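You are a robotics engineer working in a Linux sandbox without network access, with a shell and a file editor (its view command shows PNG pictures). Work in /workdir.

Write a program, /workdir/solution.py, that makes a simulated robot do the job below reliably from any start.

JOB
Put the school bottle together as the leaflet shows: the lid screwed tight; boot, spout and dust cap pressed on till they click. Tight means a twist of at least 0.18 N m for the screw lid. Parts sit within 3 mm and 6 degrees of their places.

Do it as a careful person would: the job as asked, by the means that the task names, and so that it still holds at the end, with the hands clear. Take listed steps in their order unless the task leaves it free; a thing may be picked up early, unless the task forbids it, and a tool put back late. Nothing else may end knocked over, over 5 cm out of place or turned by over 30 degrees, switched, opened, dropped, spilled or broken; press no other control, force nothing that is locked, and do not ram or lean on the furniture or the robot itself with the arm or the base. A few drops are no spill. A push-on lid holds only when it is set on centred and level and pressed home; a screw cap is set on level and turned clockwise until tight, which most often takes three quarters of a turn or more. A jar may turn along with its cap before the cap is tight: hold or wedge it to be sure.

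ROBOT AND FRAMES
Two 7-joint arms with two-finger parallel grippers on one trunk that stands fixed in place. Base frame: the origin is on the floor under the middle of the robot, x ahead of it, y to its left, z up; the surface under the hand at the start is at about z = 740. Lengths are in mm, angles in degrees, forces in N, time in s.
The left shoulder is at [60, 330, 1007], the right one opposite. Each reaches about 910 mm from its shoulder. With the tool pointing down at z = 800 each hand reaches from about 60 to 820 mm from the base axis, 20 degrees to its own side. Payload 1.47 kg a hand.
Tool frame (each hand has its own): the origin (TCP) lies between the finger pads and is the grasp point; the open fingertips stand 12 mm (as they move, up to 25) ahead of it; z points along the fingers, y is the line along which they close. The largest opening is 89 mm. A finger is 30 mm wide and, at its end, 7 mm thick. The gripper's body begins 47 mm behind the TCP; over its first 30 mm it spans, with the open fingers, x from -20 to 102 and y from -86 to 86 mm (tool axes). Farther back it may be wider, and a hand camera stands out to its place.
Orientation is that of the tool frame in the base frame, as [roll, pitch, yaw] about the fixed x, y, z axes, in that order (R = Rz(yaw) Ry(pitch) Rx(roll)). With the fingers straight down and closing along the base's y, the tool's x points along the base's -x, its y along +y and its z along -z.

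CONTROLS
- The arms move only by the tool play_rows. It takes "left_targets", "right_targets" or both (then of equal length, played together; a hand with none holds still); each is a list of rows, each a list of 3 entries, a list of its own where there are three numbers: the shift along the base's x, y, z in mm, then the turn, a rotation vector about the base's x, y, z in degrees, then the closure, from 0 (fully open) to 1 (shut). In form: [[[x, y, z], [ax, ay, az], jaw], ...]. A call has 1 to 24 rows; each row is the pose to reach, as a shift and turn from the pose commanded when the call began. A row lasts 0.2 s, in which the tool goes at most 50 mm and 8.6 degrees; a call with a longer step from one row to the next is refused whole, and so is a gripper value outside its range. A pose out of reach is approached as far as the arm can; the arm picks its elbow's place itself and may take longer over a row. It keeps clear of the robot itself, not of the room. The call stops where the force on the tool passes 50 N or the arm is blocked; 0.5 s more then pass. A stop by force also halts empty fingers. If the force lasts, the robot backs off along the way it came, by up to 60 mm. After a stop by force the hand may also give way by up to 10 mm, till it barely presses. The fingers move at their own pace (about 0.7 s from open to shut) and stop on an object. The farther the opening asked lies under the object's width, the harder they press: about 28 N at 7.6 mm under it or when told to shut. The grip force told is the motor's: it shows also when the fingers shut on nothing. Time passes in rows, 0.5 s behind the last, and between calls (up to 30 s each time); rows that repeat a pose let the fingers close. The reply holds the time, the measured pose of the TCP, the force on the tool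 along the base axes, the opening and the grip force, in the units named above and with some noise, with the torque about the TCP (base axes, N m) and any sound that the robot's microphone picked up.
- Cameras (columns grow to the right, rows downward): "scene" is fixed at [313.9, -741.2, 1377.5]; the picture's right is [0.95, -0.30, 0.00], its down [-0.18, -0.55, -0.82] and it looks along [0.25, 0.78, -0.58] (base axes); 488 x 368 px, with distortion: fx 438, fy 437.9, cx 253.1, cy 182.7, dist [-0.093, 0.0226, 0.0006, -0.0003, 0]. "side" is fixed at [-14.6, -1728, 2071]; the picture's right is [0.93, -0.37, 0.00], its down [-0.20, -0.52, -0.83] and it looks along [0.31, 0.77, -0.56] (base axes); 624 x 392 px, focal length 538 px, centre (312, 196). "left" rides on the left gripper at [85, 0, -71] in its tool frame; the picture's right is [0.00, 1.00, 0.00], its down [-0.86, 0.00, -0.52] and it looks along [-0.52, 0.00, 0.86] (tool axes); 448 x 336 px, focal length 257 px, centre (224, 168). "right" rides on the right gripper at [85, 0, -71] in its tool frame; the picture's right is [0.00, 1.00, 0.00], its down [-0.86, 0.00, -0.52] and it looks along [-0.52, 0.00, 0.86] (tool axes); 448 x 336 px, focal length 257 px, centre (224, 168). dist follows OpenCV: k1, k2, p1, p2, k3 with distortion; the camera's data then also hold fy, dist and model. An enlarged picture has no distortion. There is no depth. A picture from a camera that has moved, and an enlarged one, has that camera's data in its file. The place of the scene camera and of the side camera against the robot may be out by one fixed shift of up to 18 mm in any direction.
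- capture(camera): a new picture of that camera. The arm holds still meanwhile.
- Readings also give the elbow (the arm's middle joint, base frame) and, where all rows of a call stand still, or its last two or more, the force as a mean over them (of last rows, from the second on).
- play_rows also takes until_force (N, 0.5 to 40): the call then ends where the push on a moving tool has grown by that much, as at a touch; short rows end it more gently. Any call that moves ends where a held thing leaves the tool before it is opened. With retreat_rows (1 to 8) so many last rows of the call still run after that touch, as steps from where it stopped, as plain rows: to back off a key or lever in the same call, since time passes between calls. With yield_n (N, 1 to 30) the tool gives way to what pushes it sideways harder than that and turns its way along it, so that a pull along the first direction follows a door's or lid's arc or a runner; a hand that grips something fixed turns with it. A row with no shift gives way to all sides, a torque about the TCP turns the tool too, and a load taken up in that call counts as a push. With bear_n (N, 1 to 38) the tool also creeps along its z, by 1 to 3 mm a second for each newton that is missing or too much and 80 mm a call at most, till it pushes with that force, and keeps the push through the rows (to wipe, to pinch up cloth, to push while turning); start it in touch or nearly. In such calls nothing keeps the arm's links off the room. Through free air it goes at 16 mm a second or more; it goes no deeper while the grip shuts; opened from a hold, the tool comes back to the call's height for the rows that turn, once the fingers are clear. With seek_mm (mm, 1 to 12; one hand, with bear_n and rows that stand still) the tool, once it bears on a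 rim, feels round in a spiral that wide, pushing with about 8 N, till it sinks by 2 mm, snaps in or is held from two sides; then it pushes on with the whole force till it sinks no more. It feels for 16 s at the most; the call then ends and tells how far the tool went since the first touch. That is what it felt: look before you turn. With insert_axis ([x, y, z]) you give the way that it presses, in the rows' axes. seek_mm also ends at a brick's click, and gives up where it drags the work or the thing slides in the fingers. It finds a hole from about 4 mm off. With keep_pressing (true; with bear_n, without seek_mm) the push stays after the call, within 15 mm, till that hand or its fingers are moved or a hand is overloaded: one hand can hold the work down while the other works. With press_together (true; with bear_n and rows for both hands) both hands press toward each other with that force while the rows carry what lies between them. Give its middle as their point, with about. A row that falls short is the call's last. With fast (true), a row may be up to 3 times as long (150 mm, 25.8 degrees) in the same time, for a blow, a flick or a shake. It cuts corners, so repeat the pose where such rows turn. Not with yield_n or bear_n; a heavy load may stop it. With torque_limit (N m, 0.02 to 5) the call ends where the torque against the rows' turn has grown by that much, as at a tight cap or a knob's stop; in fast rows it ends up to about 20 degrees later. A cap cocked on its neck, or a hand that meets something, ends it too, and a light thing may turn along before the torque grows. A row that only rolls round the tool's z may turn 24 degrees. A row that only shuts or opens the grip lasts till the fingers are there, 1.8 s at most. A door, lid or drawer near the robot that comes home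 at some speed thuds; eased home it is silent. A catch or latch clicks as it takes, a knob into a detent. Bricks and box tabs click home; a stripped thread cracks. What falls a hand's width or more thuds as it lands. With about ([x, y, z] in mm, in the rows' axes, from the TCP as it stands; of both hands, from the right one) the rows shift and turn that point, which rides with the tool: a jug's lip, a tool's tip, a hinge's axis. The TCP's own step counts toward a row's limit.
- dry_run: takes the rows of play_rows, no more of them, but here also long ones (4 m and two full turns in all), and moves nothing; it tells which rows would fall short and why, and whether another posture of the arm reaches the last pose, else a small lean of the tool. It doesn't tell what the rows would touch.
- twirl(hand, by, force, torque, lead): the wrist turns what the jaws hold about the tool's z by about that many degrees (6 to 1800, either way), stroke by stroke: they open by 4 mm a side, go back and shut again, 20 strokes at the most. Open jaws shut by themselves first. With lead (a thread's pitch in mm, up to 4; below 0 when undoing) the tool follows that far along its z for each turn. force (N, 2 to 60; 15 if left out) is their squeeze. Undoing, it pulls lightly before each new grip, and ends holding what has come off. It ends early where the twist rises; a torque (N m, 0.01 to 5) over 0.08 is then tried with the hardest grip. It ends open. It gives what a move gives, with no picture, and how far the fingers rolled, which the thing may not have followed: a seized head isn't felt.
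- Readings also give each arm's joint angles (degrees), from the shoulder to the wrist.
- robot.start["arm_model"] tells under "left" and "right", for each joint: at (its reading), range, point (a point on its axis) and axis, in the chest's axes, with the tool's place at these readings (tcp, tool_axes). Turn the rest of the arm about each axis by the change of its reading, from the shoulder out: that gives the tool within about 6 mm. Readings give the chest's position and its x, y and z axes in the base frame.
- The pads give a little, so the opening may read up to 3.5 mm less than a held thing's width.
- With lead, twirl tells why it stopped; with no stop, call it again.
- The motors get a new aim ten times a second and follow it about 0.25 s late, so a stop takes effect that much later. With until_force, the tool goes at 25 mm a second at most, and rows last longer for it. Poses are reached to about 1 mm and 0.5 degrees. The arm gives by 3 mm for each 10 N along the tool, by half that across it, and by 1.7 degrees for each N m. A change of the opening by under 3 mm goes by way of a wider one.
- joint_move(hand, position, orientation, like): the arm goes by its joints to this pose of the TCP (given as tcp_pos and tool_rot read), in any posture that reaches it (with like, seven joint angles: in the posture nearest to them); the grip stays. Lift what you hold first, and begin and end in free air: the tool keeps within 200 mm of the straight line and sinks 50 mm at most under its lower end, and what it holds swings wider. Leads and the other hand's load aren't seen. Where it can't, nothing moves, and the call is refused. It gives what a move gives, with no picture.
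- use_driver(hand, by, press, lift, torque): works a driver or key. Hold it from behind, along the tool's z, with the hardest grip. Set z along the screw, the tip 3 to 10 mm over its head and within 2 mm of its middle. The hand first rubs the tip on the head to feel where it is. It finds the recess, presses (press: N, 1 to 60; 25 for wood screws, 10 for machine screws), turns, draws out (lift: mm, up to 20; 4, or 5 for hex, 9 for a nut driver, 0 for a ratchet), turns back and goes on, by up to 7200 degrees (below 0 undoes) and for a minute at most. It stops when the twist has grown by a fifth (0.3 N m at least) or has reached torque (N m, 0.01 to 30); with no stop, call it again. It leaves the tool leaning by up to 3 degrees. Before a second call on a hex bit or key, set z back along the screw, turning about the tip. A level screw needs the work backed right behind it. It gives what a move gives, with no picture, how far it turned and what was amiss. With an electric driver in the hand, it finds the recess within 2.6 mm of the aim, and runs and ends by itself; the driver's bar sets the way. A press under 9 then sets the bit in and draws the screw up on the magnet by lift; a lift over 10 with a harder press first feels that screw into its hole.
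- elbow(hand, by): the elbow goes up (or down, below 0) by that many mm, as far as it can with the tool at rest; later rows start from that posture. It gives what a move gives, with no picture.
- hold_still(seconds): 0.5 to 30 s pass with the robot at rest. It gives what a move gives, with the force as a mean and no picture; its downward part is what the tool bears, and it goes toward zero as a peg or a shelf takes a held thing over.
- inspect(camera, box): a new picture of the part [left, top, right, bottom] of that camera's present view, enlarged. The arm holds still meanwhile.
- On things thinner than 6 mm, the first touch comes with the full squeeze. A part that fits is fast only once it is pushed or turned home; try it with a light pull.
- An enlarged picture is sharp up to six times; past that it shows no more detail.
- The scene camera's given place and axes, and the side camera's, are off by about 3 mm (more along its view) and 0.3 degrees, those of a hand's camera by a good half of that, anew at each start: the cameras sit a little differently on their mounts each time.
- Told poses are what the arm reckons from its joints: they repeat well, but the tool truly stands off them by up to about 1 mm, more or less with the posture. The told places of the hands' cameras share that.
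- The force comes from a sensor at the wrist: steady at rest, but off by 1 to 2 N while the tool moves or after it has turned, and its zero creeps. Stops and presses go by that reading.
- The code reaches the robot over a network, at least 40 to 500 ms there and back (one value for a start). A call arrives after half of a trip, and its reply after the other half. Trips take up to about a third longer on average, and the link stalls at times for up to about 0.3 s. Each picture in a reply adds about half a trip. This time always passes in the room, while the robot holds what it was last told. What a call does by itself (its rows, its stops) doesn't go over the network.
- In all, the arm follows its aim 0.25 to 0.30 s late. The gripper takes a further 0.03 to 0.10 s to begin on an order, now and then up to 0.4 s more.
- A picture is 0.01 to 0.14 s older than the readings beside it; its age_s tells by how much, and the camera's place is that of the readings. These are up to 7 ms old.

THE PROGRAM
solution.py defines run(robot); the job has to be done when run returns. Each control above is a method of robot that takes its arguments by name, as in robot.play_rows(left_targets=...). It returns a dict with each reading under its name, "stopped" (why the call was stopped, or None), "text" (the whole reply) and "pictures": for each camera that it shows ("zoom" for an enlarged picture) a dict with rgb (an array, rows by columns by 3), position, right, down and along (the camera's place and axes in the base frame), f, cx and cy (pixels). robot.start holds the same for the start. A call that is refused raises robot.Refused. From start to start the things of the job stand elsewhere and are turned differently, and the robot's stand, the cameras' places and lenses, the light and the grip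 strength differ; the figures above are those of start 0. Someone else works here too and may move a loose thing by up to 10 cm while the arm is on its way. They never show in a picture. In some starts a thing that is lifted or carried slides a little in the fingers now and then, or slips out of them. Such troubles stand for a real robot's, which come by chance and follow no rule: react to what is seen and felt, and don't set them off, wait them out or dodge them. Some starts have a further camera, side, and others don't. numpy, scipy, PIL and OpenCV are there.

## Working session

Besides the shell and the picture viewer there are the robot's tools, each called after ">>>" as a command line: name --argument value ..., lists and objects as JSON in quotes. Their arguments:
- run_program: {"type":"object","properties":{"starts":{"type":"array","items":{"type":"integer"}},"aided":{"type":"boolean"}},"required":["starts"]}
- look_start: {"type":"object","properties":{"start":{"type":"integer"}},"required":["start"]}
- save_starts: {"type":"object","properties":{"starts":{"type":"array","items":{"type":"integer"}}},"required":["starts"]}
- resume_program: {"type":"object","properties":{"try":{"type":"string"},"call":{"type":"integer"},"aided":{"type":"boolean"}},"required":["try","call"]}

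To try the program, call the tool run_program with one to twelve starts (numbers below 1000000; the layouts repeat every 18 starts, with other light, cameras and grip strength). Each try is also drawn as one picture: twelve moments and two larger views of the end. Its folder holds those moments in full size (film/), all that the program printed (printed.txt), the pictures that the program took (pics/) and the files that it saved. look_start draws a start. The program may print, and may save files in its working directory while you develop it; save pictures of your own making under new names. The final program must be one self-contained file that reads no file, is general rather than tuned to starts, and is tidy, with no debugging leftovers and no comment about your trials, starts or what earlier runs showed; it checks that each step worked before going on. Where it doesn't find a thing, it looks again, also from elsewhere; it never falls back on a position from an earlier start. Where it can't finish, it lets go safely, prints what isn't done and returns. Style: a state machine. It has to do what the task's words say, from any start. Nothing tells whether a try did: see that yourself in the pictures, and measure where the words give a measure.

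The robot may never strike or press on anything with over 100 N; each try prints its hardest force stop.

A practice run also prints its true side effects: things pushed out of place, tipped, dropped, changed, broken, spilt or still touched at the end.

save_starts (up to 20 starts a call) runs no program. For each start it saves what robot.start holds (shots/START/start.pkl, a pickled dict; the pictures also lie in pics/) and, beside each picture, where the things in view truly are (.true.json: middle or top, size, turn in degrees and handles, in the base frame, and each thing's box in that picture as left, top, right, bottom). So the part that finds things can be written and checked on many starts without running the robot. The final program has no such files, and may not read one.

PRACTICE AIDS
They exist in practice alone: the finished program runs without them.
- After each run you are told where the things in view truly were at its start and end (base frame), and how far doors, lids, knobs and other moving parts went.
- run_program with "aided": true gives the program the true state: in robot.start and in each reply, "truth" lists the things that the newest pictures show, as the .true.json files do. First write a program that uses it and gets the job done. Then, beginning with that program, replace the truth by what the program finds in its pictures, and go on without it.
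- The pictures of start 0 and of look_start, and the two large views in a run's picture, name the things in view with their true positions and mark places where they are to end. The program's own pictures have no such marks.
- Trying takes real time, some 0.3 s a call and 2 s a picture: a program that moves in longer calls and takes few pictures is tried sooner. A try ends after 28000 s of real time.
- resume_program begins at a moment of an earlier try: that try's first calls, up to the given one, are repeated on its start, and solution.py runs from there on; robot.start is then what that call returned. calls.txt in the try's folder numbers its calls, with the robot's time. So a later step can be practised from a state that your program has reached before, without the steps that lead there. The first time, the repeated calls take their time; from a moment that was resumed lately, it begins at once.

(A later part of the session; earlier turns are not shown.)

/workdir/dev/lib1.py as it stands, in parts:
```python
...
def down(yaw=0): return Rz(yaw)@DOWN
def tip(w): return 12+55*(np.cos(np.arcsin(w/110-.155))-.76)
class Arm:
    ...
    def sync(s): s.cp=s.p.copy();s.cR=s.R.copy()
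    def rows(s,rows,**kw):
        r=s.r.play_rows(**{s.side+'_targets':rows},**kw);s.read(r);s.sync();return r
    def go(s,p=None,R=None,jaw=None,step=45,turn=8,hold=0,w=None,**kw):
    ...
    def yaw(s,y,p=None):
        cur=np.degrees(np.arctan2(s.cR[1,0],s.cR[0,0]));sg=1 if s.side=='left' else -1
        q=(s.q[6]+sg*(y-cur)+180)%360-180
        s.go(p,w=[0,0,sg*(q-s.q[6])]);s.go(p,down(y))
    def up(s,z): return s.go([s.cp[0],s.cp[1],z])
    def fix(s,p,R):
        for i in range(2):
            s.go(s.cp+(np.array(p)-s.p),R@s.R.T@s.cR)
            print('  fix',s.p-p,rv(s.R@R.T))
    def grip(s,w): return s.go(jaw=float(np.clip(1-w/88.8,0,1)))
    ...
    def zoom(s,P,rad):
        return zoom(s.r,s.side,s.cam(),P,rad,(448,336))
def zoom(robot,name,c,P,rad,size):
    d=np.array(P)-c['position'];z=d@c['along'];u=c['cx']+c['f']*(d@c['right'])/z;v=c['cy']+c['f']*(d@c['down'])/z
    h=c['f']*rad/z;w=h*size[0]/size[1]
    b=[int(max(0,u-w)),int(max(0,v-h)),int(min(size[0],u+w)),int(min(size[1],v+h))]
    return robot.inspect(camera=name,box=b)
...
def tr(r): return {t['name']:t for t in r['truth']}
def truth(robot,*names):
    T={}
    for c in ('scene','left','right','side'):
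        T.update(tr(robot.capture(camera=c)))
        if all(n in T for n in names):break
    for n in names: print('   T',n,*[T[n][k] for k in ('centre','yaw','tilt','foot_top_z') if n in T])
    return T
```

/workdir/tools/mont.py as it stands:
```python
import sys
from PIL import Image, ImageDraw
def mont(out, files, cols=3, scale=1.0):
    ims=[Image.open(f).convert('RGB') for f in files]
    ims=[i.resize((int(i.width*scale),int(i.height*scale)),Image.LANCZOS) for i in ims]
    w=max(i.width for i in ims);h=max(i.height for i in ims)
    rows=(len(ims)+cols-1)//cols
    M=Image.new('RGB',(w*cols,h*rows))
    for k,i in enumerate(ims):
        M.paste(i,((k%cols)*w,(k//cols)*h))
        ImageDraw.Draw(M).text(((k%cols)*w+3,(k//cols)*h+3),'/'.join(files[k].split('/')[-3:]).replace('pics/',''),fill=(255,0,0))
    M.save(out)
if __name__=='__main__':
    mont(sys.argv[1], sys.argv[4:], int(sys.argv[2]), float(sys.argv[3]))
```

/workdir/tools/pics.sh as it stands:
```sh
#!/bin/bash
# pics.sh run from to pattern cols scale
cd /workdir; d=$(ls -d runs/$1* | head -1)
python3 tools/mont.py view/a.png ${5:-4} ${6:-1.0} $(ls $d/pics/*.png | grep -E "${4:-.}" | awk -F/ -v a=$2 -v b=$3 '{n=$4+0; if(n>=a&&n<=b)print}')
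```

>>> resume_program --try "007_start7" --call 111 --aided true

```text
start 7: the program ran to its end; ended at 220 s after 63 calls; force stops 0; side effects: sb lid is still touched; picture: runs/008_start7/film.png
truly, at the start (base frame, mm): bottle boot middle [492.0, 42.0, 753.0], turned 83.0 degrees; carry ring middle [434.0, -107.0, 762.0], turned 174.0 degrees; drinking straw middle [608.0, 33.0, 753.0], turned -144.0 degrees; sealing ring middle [523.0, -116.0, 760.0], turned 84.0 degrees; school bottle middle [671.0, 237.0, 813.0], turned 154.0 degrees; screw lid middle [682.0, -73.0, 761.0], turned -71.0 degrees; drinking spout middle [531.0, 197.0, 755.0], turned 2.0 degrees; dust cap middle [361.0, 50.0, 764.0], turned -52.0 degrees; drying stand middle [518.0, -115.0, 770.0], turned -96.0 degrees
truly, at the end (base frame, mm): bottle boot middle [493.0, 40.0, 758.0], turned 83.0 degrees; carry ring middle [479.0, 45.0, 876.0], turned 164.0 degrees; drinking straw middle [494.0, 41.0, 842.0], turned -147.0 degrees; sealing ring middle [494.0, 41.0, 902.0], turned 84.0 degrees; school bottle middle [493.0, 41.0, 823.0], turned 156.0 degrees; screw lid middle [493.0, 41.0, 908.0], turned -70.0 degrees; drinking spout middle [531.0, 197.0, 755.0], turned 2.0 degrees; dust cap middle [361.0, 50.0, 764.0], turned -52.0 degrees; drying stand middle [517.0, -116.0, 770.0], turned -96.0 degrees; bottle leaflet middle [866.0, 19.0, 873.0], turned -93.0 degrees; plait tassel middle [673.0, 422.0, 754.0], turned -90.0 degrees; moon ornament middle [666.0, 500.0, 750.0], turned -90.0 degrees
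24 0.96 0.12]
 144.8 [662.4 125.5 777.5] [179.9, -7.1, 76.1] w 27.6 g 0.0 F [ 0.2 -0.1  0.3] T [0.01 0.03 0.  ] [] []
grip 146.0 [662.3 125.4 777.5] [179.9, -7.1, 76.1] w 11.5 g 27.3 F [ 0.2 -0.2  0.1] T [0.02 0.02 0.  ] [] []
 148.6 [ 663.6  124.4 1039.6] [179.9, -7.1, 76.1] w 11.5 g 27.6 F [0.2 0.  0. ] T [0.   0.03 0.  ] [] []
   T drinking straw [645.0, 53.0, 1015.0] -10.0 83 [978.0, 1052.0]
every row is in reach
horizontal 160.0 [ 550.4  150.4 1080.3] [-61.6, -90.0, 151.7] w 11.5 g 27.8 F [-1.2 -2.  -0.6] T [-0.12 -0.01  0.13] [] []
[20.9, 15.7, -33.1, 114.9, 89.7, 103.9, -128.9]
 161.1 [ 492.8   56.  1059.9] [-105.8, -90.0, -164.2] w 11.5 g 28.2 F [-1.  -1.6 -0.9] T [-0.13 -0.01  0.1 ] [] []
[29.7, 5.7, -26.4, 128.8, 94.2, 89.3, -133.7]
   T drinking straw [492.0, 38.0, 983.0] -147.0 2 [907.0, 1060.0]
 167.4 [493.2  55.7 935. ] [-117.0, -90.0, -153.1] w 11.5 g 27.9 F [-0.1 -0.2 -0.1] T [0.01 0.   0.01] [] []
 170.2 [492.6  55.6 918.5] [68.6, -90.0, 21.3] w 11.5 g 28.4 F [ 0.1 -0.1 -0.1] T [ 0.01  0.   -0.02] ['stopped in row 11 (left hand): the force on the tool changed by as much as was asked; the '] []
[27.9, 26.9, -25.8, 127.7, 99.4, 97.9, -151.1]
   T drinking straw [493.0, 39.0, 837.0] -146.0 1 [761.0, 913.0]
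   T drinking straw [493.0, 40.0, 837.0] -146.0 0 [761.0, 912.0]
   T school bottle [493.0, 41.0, 818.0] 156.0 0 [745.0, 891.0]
grip 187.8 [ 522.7 -116.7  781.3] [179.8, 0.0, -6.0] w 38.1 g 27.6 F [-0.1  3.4  0.6] T [-0.52 -0.01  0.01] [] []
 189.9 [ 523.1 -115.6  959. ] [179.8, 0.0, -6.0] w 38.1 g 28.0 F [-0.3  3.3  0.8] T [-0.5  -0.04  0.01] [] []
touch 196.7 [493.4  41.9 918.2] [179.8, 0.0, -6.0] w 38.1 g 27.3 F [0.3 0.2 0.9] T [-0.05  0.03  0.02] ['stopped in row 24 (right hand): the force on the tool changed by as much as was asked; the'] []
   T sealing ring [494.0, 41.0, 896.0] 84.0 0 [894.0, 899.0]
   T school bottle [493.0, 41.0, 818.0] 156.0 0 [745.0, 891.0]
grip 210.0 [682.3 -73.6 768.5] [180.0, 0.2, 130.2] w 51.1 g 27.8 F [ 1.9 -1.9 -1.1] T [0.3  0.29 0.02] [] []
   T screw lid [682.0, -73.0, 973.0] -70.0 0 [952.0, 994.0]
  fix [-0.2  0.6  0.4] [-0.14  0.01  0.1 ]
  fix [ 0.3 -0.9 -0.7] [-0.14  0.01 -0.  ]
touch 220.0 [493.7  40.7 916.4] [-179.9, 0.1, 130.1] w 51.1 g 28.1 F [-0.1  0.1 -2. ] T [-0.01 -0.02  0.  ] ['stopped in row 17 (right hand): the force on the tool changed by as much as was asked; the'] []
   T screw lid [493.0, 41.0, 908.0] -70.0 0 [888.0, 929.0]
   T school bottle [493.0, 41.0, 823.0] 156.0 0 [750.0, 896.0]
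```

```bash
cd /workdir; tail -4 runs/008_start7/calls.txt; cat > dev/e5.py <<'E'
def run(robot):
    L=Arm(robot,'left');R=Arm(robot,'right');S=np.array([493.4,41.0])
    def at(xy,z): return [xy[0],xy[1],z]
    def st(tag):
        T=tr(robot.capture(camera='scene'));l=T['screw lid'];b=T['school bottle']
        print(tag,R.p,R.last['right_tool_rot'][2],R.F,R.T[2],'lid',l['foot_top_z'][0],l['yaw'],'bot',b['foot_top_z'][0],b['yaw'],b['centre'][:2],[x[:70] for x in R.last['text'].split('\n') if not x.startswith(('left','right_','right j','chest','clock'))])
    R.go(at(S,922));st('s')
    for z in np.arange(920,905,-1.):
        R.go(at(S,z));st(z)
        if R.F[2]>4:break
    for i in range(30):
        R.rows([[[0,0,0],[0,0,-10*k],1] for k in (1,2,3)],bear_n=12,torque_limit=.3);st('turn')
        if R.last['stopped'] or R.q[6]>140:break
    print(R.q)
E
cat dev/lib1.py dev/e5.py > solution.py; tools/pics.sh 008 130 300 'zoom|left' 5 0.75
```

```text
171 215.3 s play_rows
172 216.1 s play_rows
173 220.0 s play_rows
174 220.1 s capture
```

View /workdir/view/a.png

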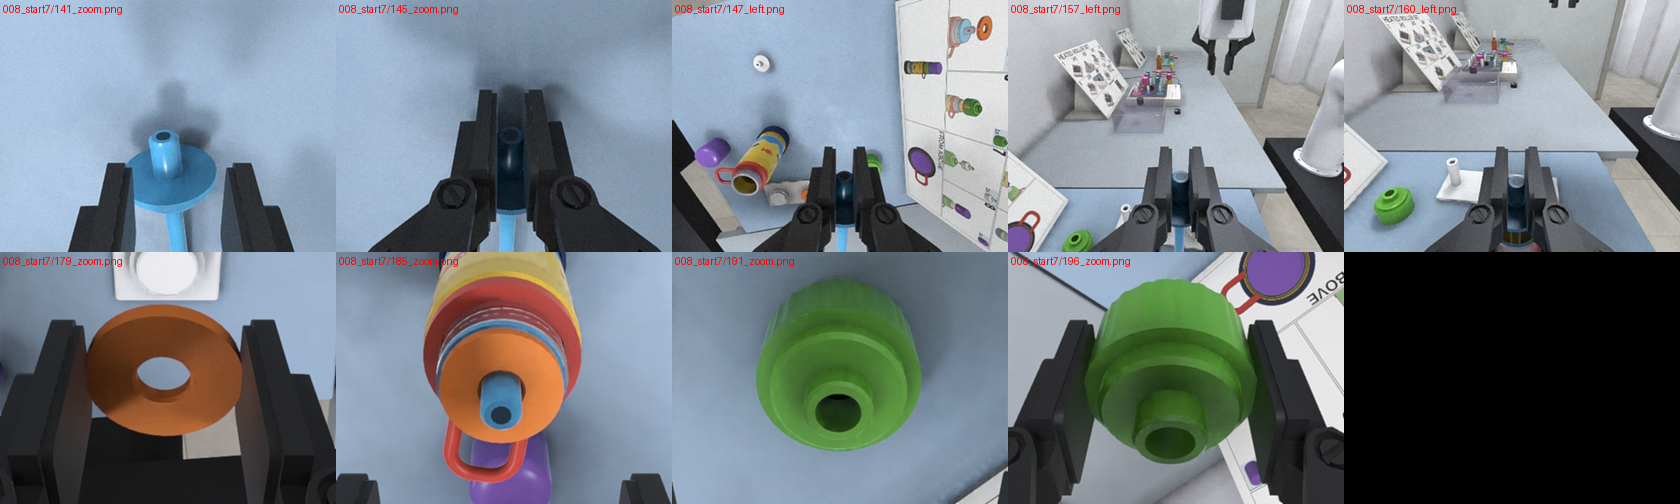

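>>> resume_program --try "008_start7" --call 172 --aided true

```text
start 7: the program ran to its end; ended at 241 s after 48 calls; force stops 0; side effects: sb lid is still touched; picture: runs/009_start7/film.png
truly, at the start (base frame, mm): bottle boot middle [492.0, 42.0, 753.0], turned 83.0 degrees; carry ring middle [434.0, -107.0, 762.0], turned 174.0 degrees; drinking straw middle [608.0, 33.0, 753.0], turned -144.0 degrees; sealing ring middle [523.0, -116.0, 760.0], turned 84.0 degrees; school bottle middle [671.0, 237.0, 813.0], turned 154.0 degrees; screw lid middle [682.0, -73.0, 761.0], turned -71.0 degrees; drinking spout middle [531.0, 197.0, 755.0], turned 2.0 degrees; dust cap middle [361.0, 50.0, 764.0], turned -52.0 degrees; drying stand middle [518.0, -115.0, 770.0], turned -96.0 degrees
truly, at the end (base frame, mm): bottle boot middle [495.0, 43.0, 753.0], turned 78.0 degrees; carry ring middle [483.0, 49.0, 871.0], turned 160.0 degrees; drinking straw middle [436.0, 3.0, 753.0], turned 74.0 degrees; sealing ring middle [496.0, -26.0, 748.0], turned -167.0 degrees; school bottle middle [495.0, 43.0, 818.0], turned 152.0 degrees; screw lid middle [495.0, 43.0, 900.0], turned 50.0 degrees; drinking spout middle [531.0, 197.0, 755.0], turned 2.0 degrees; dust cap middle [361.0, 51.0, 764.0], turned -53.0 degrees; drying stand middle [517.0, -116.0, 770.0], turned -96.0 degrees; bottle leaflet middle [866.0, 19.0, 873.0], turned -93.0 degrees; plait tassel middle [673.0, 422.0, 754.0], turned -90.0 degrees
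s [493.6  42.2 922.9] 129.7 [ 2.1 -1.9 -1.2] 0.0 lid 900.0 -71.0 bot 745.0 156.0 [492.0, 41.0] []
920.0 [493.4  41.5 920.3] 129.7 [ 2.3 -2.1 -0.7] 0.0 lid 897.0 -71.0 bot 745.0 156.0 [492.0, 41.0] []
919.0 [493.3  41.6 918.9] 129.7 [ 2.2 -1.9 -0.7] 0.0 lid 896.0 -71.0 bot 745.0 156.0 [492.0, 41.0] []
918.0 [493.1  41.7 918. ] 129.6 [ 2.5 -2.  -0.8] -0.01 lid 895.0 -71.0 bot 745.0 156.0 [492.0, 41.0] []
917.0 [493.1  41.4 916.6] 129.6 [ 2.5 -1.9 -0.9] -0.01 lid 894.0 -71.0 bot 745.0 156.0 [492.0, 41.0] []
916.0 [493.1  41.5 916.7] 129.7 [ 2.4 -1.9 -0.8] -0.01 lid 894.0 -71.0 bot 745.0 156.0 [492.0, 41.0] []
915.0 [493.1  41.6 915.5] 129.6 [ 2.4 -2.  -1. ] 0.0 lid 893.0 -71.0 bot 745.0 156.0 [492.0, 41.0] []
914.0 [492.9  41.5 914.5] 129.7 [ 2.3 -2.  -1.2] 0.0 lid 892.0 -71.0 bot 745.0 156.0 [492.0, 41.0] []
913.0 [492.9  41.4 913.4] 129.6 [ 2.2 -2.3 -1. ] 0.0 lid 891.0 -71.0 bot 745.0 156.0 [492.0, 41.0] []
912.0 [493.1  41.6 912.3] 129.7 [ 2.2 -2.1 -0.8] 0.0 lid 889.0 -71.0 bot 745.0 156.0 [492.0, 41.0] []
911.0 [493.   41.6 911.2] 129.7 [ 2.2 -2.2 -0.4] -0.01 lid 888.0 -71.0 bot 745.0 156.0 [492.0, 41.0] []
910.0 [492.8  41.4 910.1] 129.7 [ 2.4 -1.9 -1. ] -0.01 lid 887.0 -71.0 bot 745.0 156.0 [492.0, 41.0] []
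909.0 [492.8  41.5 909. ] 129.7 [ 2.7 -2.  -1.2] 0.0 lid 886.0 -71.0 bot 745.0 156.0 [492.0, 41.0] []
908.0 [493.   41.4 907.9] 129.7 [ 2.3 -2.  -1.2] 0.0 lid 885.0 -71.0 bot 745.0 156.0 [492.0, 41.0] []
907.0 [492.9  41.3 907.7] 129.7 [ 2.2 -2.  -0.9] 0.0 lid 885.0 -71.0 bot 745.0 156.0 [492.0, 41.0] []
906.0 [492.8  41.1 906.7] 129.7 [ 2.2 -2.2 -1.1] 0.01 lid 884.0 -71.0 bot 745.0 156.0 [492.0, 41.0] []
turn [494.7  42.6 904.6] 99.7 [-0.1 -2.1 11.7] 0.0 lid 882.0 -101.0 bot 745.0 153.0 [494.0, 42.0] []
turn [494.8  42.8 904.3] 69.6 [ 0.  -1.7 11. ] 0.01 lid 882.0 -131.0 bot 745.0 153.0 [494.0, 42.0] []
turn [495.2  43.  903.9] 39.7 [-0.3 -0.6 11.6] 0.01 lid 881.0 -160.0 bot 745.0 153.0 [495.0, 43.0] []
turn [495.6  42.6 903.6] 9.4 [-0.5 -0.1 10.5] 0.02 lid 881.0 169.0 bot 745.0 152.0 [495.0, 43.0] []
turn [495.8  42.7 903.2] -20.3 [-0.4 -1.6 11.2] 0.01 lid 881.0 140.0 bot 745.0 152.0 [495.0, 43.0] []
turn [495.8  42.7 902.8] -50.4 [-0.2 -2.1 10.1] 0.01 lid 880.0 109.0 bot 745.0 152.0 [495.0, 43.0] []
turn [495.2  42.2 902.6] -80.5 [ 0.3 -2.2 11.3] -0.03 lid 880.0 79.0 bot 745.0 152.0 [495.0, 43.0] []
turn [495.3  42.4 902.2] -110.5 [-0.1 -2.5 11.4] 0.01 lid 880.0 50.0 bot 745.0 152.0 [495.0, 43.0] []
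[40.5, 22.7, 0.0, 98.1, 0.0, 58.8, 151.0]
```

```bash
cd /workdir; head -30 runs/009*/printed.txt
```

```text
s [493.6  42.2 922.9] 129.7 [ 2.1 -1.9 -1.2] 0.0 lid 900.0 -71.0 bot 745.0 156.0 [492.0, 41.0] []
920.0 [493.4  41.5 920.3] 129.7 [ 2.3 -2.1 -0.7] 0.0 lid 897.0 -71.0 bot 745.0 156.0 [492.0, 41.0] []
919.0 [493.3  41.6 918.9] 129.7 [ 2.2 -1.9 -0.7] 0.0 lid 896.0 -71.0 bot 745.0 156.0 [492.0, 41.0] []
918.0 [493.1  41.7 918. ] 129.6 [ 2.5 -2.  -0.8] -0.01 lid 895.0 -71.0 bot 745.0 156.0 [492.0, 41.0] []
917.0 [493.1  41.4 916.6] 129.6 [ 2.5 -1.9 -0.9] -0.01 lid 894.0 -71.0 bot 745.0 156.0 [492.0, 41.0] []
916.0 [493.1  41.5 916.7] 129.7 [ 2.4 -1.9 -0.8] -0.01 lid 894.0 -71.0 bot 745.0 156.0 [492.0, 41.0] []
915.0 [493.1  41.6 915.5] 129.6 [ 2.4 -2.  -1. ] 0.0 lid 893.0 -71.0 bot 745.0 156.0 [492.0, 41.0] []
914.0 [492.9  41.5 914.5] 129.7 [ 2.3 -2.  -1.2] 0.0 lid 892.0 -71.0 bot 745.0 156.0 [492.0, 41.0] []
913.0 [492.9  41.4 913.4] 129.6 [ 2.2 -2.3 -1. ] 0.0 lid 891.0 -71.0 bot 745.0 156.0 [492.0, 41.0] []
912.0 [493.1  41.6 912.3] 129.7 [ 2.2 -2.1 -0.8] 0.0 lid 889.0 -71.0 bot 745.0 156.0 [492.0, 41.0] []
911.0 [493.   41.6 911.2] 129.7 [ 2.2 -2.2 -0.4] -0.01 lid 888.0 -71.0 bot 745.0 156.0 [492.0, 41.0] []
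910.0 [492.8  41.4 910.1] 129.7 [ 2.4 -1.9 -1. ] -0.01 lid 887.0 -71.0 bot 745.0 156.0 [492.0, 41.0] []
909.0 [492.8  41.5 909. ] 129.7 [ 2.7 -2.  -1.2] 0.0 lid 886.0 -71.0 bot 745.0 156.0 [492.0, 41.0] []
908.0 [493.   41.4 907.9] 129.7 [ 2.3 -2.  -1.2] 0.0 lid 885.0 -71.0 bot 745.0 156.0 [492.0, 41.0] []
907.0 [492.9  41.3 907.7] 129.7 [ 2.2 -2.  -0.9] 0.0 lid 885.0 -71.0 bot 745.0 156.0 [492.0, 41.0] []
906.0 [492.8  41.1 906.7] 129.7 [ 2.2 -2.2 -1.1] 0.01 lid 884.0 -71.0 bot 745.0 156.0 [492.0, 41.0] []
turn [494.7  42.6 904.6] 99.7 [-0.1 -2.1 11.7] 0.0 lid 882.0 -101.0 bot 745.0 153.0 [494.0, 42.0] []
turn [494.8  42.8 904.3] 69.6 [ 0.  -1.7 11. ] 0.01 lid 882.0 -131.0 bot 745.0 153.0 [494.0, 42.0] []
turn [495.2  43.  903.9] 39.7 [-0.3 -0.6 11.6] 0.01 lid 881.0 -160.0 bot 745.0 153.0 [495.0, 43.0] []
turn [495.6  42.6 903.6] 9.4 [-0.5 -0.1 10.5] 0.02 lid 881.0 169.0 bot 745.0 152.0 [495.0, 43.0] []
turn [495.8  42.7 903.2] -20.3 [-0.4 -1.6 11.2] 0.01 lid 881.0 140.0 bot 745.0 152.0 [495.0, 43.0] []
turn [495.8  42.7 902.8] -50.4 [-0.2 -2.1 10.1] 0.01 lid 880.0 109.0 bot 745.0 152.0 [495.0, 43.0] []
turn [495.2  42.2 902.6] -80.5 [ 0.3 -2.2 11.3] -0.03 lid 880.0 79.0 bot 745.0 152.0 [495.0, 43.0] []
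turn [495.3  42.4 902.2] -110.5 [-0.1 -2.5 11.4] 0.01 lid 880.0 50.0 bot 745.0 152.0 [495.0, 43.0] []
[40.5, 22.7, 0.0, 98.1, 0.0, 58.8, 151.0]
```

```bash
cd /workdir; cat > dev/e6.py <<'E'
def run(robot):
    L=Arm(robot,'left');R=Arm(robot,'right');S=np.array([493.4,41.0])
    def at(xy,z): return [xy[0],xy[1],z]
    def st(tag,n='screw lid',A=R):
        T=tr(robot.capture(camera='scene'));T.update(tr(robot.capture(camera='side')));l=T[n];b=T['school bottle']
        print(tag,A.p,A.last[A.side+'_tool_rot'][2],A.F,A.T[2],n[-4:],l['foot_top_z'][0],l['yaw'],'bot',b['foot_top_z'][0],b['yaw'],b['centre'][:2],[x[:170] for x in A.last['text'].split('\n') if not x.startswith(('left_','left j','right_','right j','chest','clock'))])
    truth(robot,'drinking straw','sealing ring')
    st('s');R.go(at(R.p,908),step=1);st('d')
    for i in range(30):
        R.rows([[[0,0,0],[0,0,-10*k],1] for k in range(1,7)],bear_n=8,torque_limit=.25);st('turn')
        if R.last['stopped'] or abs(R.T[2])>.06:break
        if R.q[6]>100:
            R.go(R.p+[0,0,2]);R.grip(64);R.sync();R.go(w=[0,0,240]);R.grip(0)
    R.go(R.p+[0,0,2]);R.grip(64);R.sync();R.go(w=[0,0,R.q[6]+120]);R.grip(0)
    for b in (8,15,25,35):
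        R.rows([[[0,0,0],[0,0,0],1]]*6+[[[0,0,0],[0,0,-2*k],1] for k in range(1,13)],bear_n=b,torque_limit=.3);st('tight%d'%b)
    R.go(R.p+[0,0,5]);R.grip(64);st('open');R.sync();S=R.p[:2].copy();R.up(1000);R.go([400,-300,1050])
    for n,c,w,zt,z1 in (('drinking spout',[531,197],28,742,908),('dust cap',[361,50],50,758,903)):
        L.sync();L.yaw(-90,at(c,1030));L.grip(w+16);z=zt+tip(w);L.up(z+40);L.zoom(at(c,760),w);L.up(z);L.grip(0);L.up(1030);L.zoom(L.p-[0,0,15],w);L.go(at(S,1030));z+=z1-740;L.up(z+15);L.fix(at(S,z+15),down(-90))
        L.go(at(S,z-5),step=1,until_force=3);st('touch',n,L)
        for b in (4,8,14,22):
            L.rows([[[0,0,0],[0,0,0],1]]*5,bear_n=b);st('bear%d'%b,n,L)
        L.go(L.p+[0,0,4]);st('unload',n,L);L.grip(w+12);L.sync();L.up(1030);st('off',n,L);L.zoom(at(S,900),50)
E
cat dev/lib1.py dev/e6.py > solution.py
```

```text
(no output)
```

>>> resume_program --try "008_start7" --call 173 --aided true

```text
start 7: the program ran to its end; ended at 358 s after 144 calls; force stops 0; side effects: none; picture: runs/010_start7/film.png
truly, at the start (base frame, mm): bottle boot middle [492.0, 42.0, 753.0], turned 83.0 degrees; carry ring middle [434.0, -107.0, 762.0], turned 174.0 degrees; drinking straw middle [608.0, 33.0, 753.0], turned -144.0 degrees; sealing ring middle [523.0, -116.0, 760.0], turned 84.0 degrees; school bottle middle [671.0, 237.0, 813.0], turned 154.0 degrees; screw lid middle [682.0, -73.0, 761.0], turned -71.0 degrees; drinking spout middle [531.0, 197.0, 755.0], turned 2.0 degrees; dust cap middle [361.0, 50.0, 764.0], turned -52.0 degrees; drying stand middle [518.0, -115.0, 770.0], turned -96.0 degrees
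truly, at the end (base frame, mm): bottle boot middle [494.0, 41.0, 753.0], turned 64.0 degrees; carry ring middle [481.0, 49.0, 871.0], turned 150.0 degrees; drinking straw middle [436.0, -4.0, 753.0], turned 69.0 degrees; sealing ring middle [494.0, -36.0, 748.0], turned -164.0 degrees; school bottle middle [494.0, 41.0, 818.0], turned 127.0 degrees; screw lid middle [494.0, 41.0, 896.0], turned 21.0 degrees; drinking spout middle [506.0, 52.0, 927.0], turned -1.0 degrees; dust cap middle [502.0, 58.0, 925.0], turned -53.0 degrees; drying stand middle [517.0, -116.0, 770.0], turned -96.0 degrees; bottle leaflet middle [866.0, 19.0, 873.0], turned -93.0 degrees; clear cover middle [638.0, -585.0, 793.0], turned -90.0 degrees
0 bot 743.0 156.0 [478.0, 49.0] []
tight8 [494.4  42.7 905.4] 137.7 [ 0.  -0.8  7.7] 0.02  lid 873.0 91.0 bot 744.0 -174.0 [493.0, 29.0] []
tight15 [493.6  43.6 903.6] 113.8 [-3.2 -0.8 15.5] -0.03  lid 874.0 67.0 bot 744.0 168.0 [489.0, 32.0] []
tight25 [490.6  48.7 899.7] 90.2 [-8.1  3.4 23.2] -0.1  lid 875.0 45.0 bot 745.0 146.0 [487.0, 41.0] []
tight35 [495.8  51.  897.5] 66.4 [-4.4  5.7 35.4] 0.07  lid 875.0 21.0 bot 745.0 126.0 [492.0, 43.0] []
open [496.3  50.2 897.4] 66.1 [-1.5  1.6  1. ] 0.0  lid 876.0 21.0 bot 745.0 126.0 [492.0, 43.0] []
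  fix [ 1.1  -0.3   1.07] [ 0.1 -0.1 -0.1]
  fix [-1.   -0.4  -0.73] [ 0.1 -0.  -0.1]
touch [496.2  50.1 943.8] -90.1 [-0.2  0.2  0.8] 0.0 pout 917.0 2.0 bot 745.0 126.0 [492.0, 43.0] ["stopped in row 10 (left hand): the force on the tool changed by as much as was asked; the commanded pose now lies on the row's line, as far along as the tool got"]
bear4 [496.1  49.9 943.8] -90.0 [0.2 0.4 3.2] 0.0 pout 917.0 2.0 bot 745.0 126.0 [492.0, 43.0] []
bear8 [496.7  49.8 943.5] -90.1 [-0.7  0.7  8.5] -0.01 pout 917.0 2.0 bot 745.0 126.0 [492.0, 43.0] []
bear14 [497.5  49.1 942.9] -90.1 [-1.1  1.  13.4] -0.01 pout 916.0 2.0 bot 745.0 126.0 [492.0, 42.0] []
bear22 [498.5  48.7 941.1] -89.6 [-1.6  2.4 21.1] -0.02 pout 913.0 2.0 bot 745.0 126.0 [493.0, 42.0] []
unload [498.1  49.3 941.3] -89.6 [-0.8  1.3 15.4] -0.02 pout 913.0 2.0 bot 745.0 126.0 [493.0, 42.0] []
off [ 495.5   50.1 1017.4] -89.6 [ 0.2  0.2 -0.3] 0.01 pout 904.0 -1.0 bot 745.0 126.0 [493.0, 42.0] []
  fix [-0.5   0.4  -1.57] [ 0.   0.2 -0.2]
  fix [ 0.3  -0.9   0.73] [-0.   0.1  0.3]
touch [496.7  49.4 948.8] -89.7 [0.1 0.1 0.5] 0.0  cap 908.0 -47.0 bot 745.0 126.0 [493.0, 42.0] ["stopped in row 14 (left hand): the force on the tool changed by as much as was asked; the commanded pose now lies on the row's line, as far along as the tool got"]
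bear4 [497.1  49.4 948.6] -89.8 [-0.4  0.   3.3] 0.0  cap 908.0 -47.0 bot 745.0 126.0 [493.0, 42.0] []
bear8 [497.3  49.3 948.5] -89.8 [-1.2  0.4  9. ] -0.01  cap 907.0 -47.0 bot 745.0 126.0 [493.0, 42.0] []
bear14 [497.6  48.6 948.5] -89.9 [-2.1  1.6 14.8] -0.05  cap 907.0 -48.0 bot 745.0 126.0 [493.0, 41.0] []
bear22 [498.9  47.8 947.9] -89.9 [-2.9  1.8 21.6] -0.06  cap 907.0 -48.0 bot 745.0 126.0 [494.0, 41.0] []
unload [498.5  47.8 948. ] -89.9 [-1.2  1.3 16.1] -0.03  cap 907.0 -47.0 bot 745.0 126.0 [494.0, 41.0] []
off [ 495.9   50.  1018.3] -89.8 [ 0.  -0.1 -0.1] 0.0  cap 889.0 -53.0 bot 745.0 127.0 [494.0, 41.0] []
```

```bash
cd /workdir; head -14 runs/010*/printed.txt
```

```text
   T drinking straw [436.0, 3.0, 753.0] 74.0 83 [720.0, 786.0]
   T sealing ring [496.0, -26.0, 748.0] -167.0 17 [740.0, 756.0]
s [493.1  42.2 911.4] 129.7 [0.1 0.2 0.2] 0.0  lid 888.0 -63.0 bot 745.0 156.0 [492.0, 41.0] ["stopped in row 17 (right hand): the force on the tool changed by as much as was asked; the commanded pose now lies on the row's line, as far along as the tool got"]
d [493.2  41.5 908.1] 129.7 [-0.3  0.1  0.3] 0.0  lid 885.0 -63.0 bot 745.0 156.0 [493.0, 41.0] []
turn [493.8  42.  904.6] 69.5 [-2.1  0.6  6.8] 0.03  lid 882.0 -123.0 bot 745.0 152.0 [492.0, 41.0] []
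turn [494.1  41.3 903.7] 9.6 [-3.8  1.7  7.1] 0.02  lid 881.0 177.0 bot 745.0 151.0 [493.0, 41.0] []
turn [494.   40.9 903.1] -50.5 [-3.  -0.3  8.5] 0.01  lid 881.0 117.0 bot 745.0 151.0 [493.0, 42.0] []
turn [493.9  41.3 902.6] -110.4 [-2.9 -1.   8.3] 0.01  lid 880.0 57.0 bot 745.0 150.0 [493.0, 42.0] []
turn [494.   42.  899.3] 69.8 [-3.  -0.7  8.5] 0.02  lid 879.0 -3.0 bot 745.0 149.0 [494.0, 42.0] []
turn [493.9  42.2 898.6] 9.9 [-4.1  1.1  8.4] 0.01  lid 879.0 -63.0 bot 745.0 149.0 [494.0, 42.0] []
turn [493.9  42.6 898. ] -50.1 [-1.7  1.2  7.3] 0.02  lid 878.0 -123.0 bot 745.0 148.0 [494.0, 42.0] []
turn [494.6  42.  897.7] -110.3 [-0.1 -1.2  8.5] 0.06  lid 878.0 177.0 bot 745.0 115.0 [494.0, 41.0] []
turn [495.1  42.9 901.4] 70.0 [0.7 2.5 8.2] 0.04  lid 876.0 -176.0 bot 745.0 168.0 [490.0, 25.0] []
turn [495.8  40.2 901.6] 10.0 [0.3 0.8 8.9] 0.06  lid 875.0 125.0 bot 745.0 179.0 [479.0, 36.0] []
```

```bash
cd /workdir; sed -n '112,148p' runs/009_start7/calls.txt | tr '\n' ';'; echo; sed -n '112,148p' runs/008_start7/calls.txt | tr '\n' ';'; tools/pics.sh 009 145 163 'zoom|left|side|scene' 4 0.7
```

```text
112 132.1 s play_rows;113 132.9 s play_rows;114 138.1 s play_rows;115 138.8 s play_rows;116 140.2 s play_rows;117 141.9 s play_rows;118 142.0 s inspect;119 144.8 s play_rows;120 146.0 s play_rows;121 146.0 s inspect;122 148.6 s play_rows;123 148.7 s capture;124 148.7 s capture;125 150.7 s play_rows;126 150.8 s dry_run;127 155.9 s play_rows;128 156.7 s play_rows;129 159.8 s play_rows;130 161.0 s play_rows;131 161.0 s capture;132 161.1 s capture;133 166.7 s play_rows;134 167.4 s play_rows;135 167.5 s capture;136 169.6 s play_rows;137 169.7 s capture;138 169.8 s capture;139 170.8 s play_rows;140 171.6 s play_rows;141 172.8 s play_rows;142 176.6 s play_rows;143 178.9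 s play_rows;144 179.0 s capture;145 182.5 s play_rows;146 183.3 s play_rows;147 184.3 s play_rows;148 185.8 s play_rows;
112 132.1 s play_rows;113 132.9 s play_rows;114 138.1 s play_rows;115 138.8 s play_rows;116 140.2 s play_rows;117 141.9 s play_rows;118 142.0 s inspect;119 144.8 s play_rows;120 146.0 s play_rows;121 146.0 s inspect;122 148.6 s play_rows;123 148.7 s capture;124 148.7 s capture;125 150.1 s play_rows;126 150.1 s dry_run;127 156.1 s play_rows;128 156.8 s play_rows;129 160.0 s play_rows;130 161.1 s play_rows;131 161.2 s capture;132 161.3 s capture;133 166.7 s play_rows;134 167.4 s play_rows;135 167.5 s capture;136 170.2 s play_rows;137 170.3 s capture;138 170.4 s capture;139 171.4 s play_rows;140 172.1 s play_rows;141 173.3 s play_rows;142 176.4 s play_rows;143 178.2 s play_rows;144 178.2 s capture;145 181.8 s play_rows;146 182.6 s play_rows;147 183.7 s play_rows;148 185.1 s play_rows;Traceback (most recent call last):
  File "/workdir/tools/mont.py", line 14, in <module>
    mont(sys.argv[1], sys.argv[4:], int(sys.argv[2]), float(sys.argv[3]))
    ~~~~^^^^^^^^^^^^^^^^^^^^^^^^^^^^^^^^^^^^^^^^^^^^^^^^^^^^^^^^^^^^^^^^^
  File "/workdir/tools/mont.py", line 6, in mont
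    w=max(i.width for i in ims);h=max(i.height for i in ims)
ValueError: max() iterable argument is empty
```

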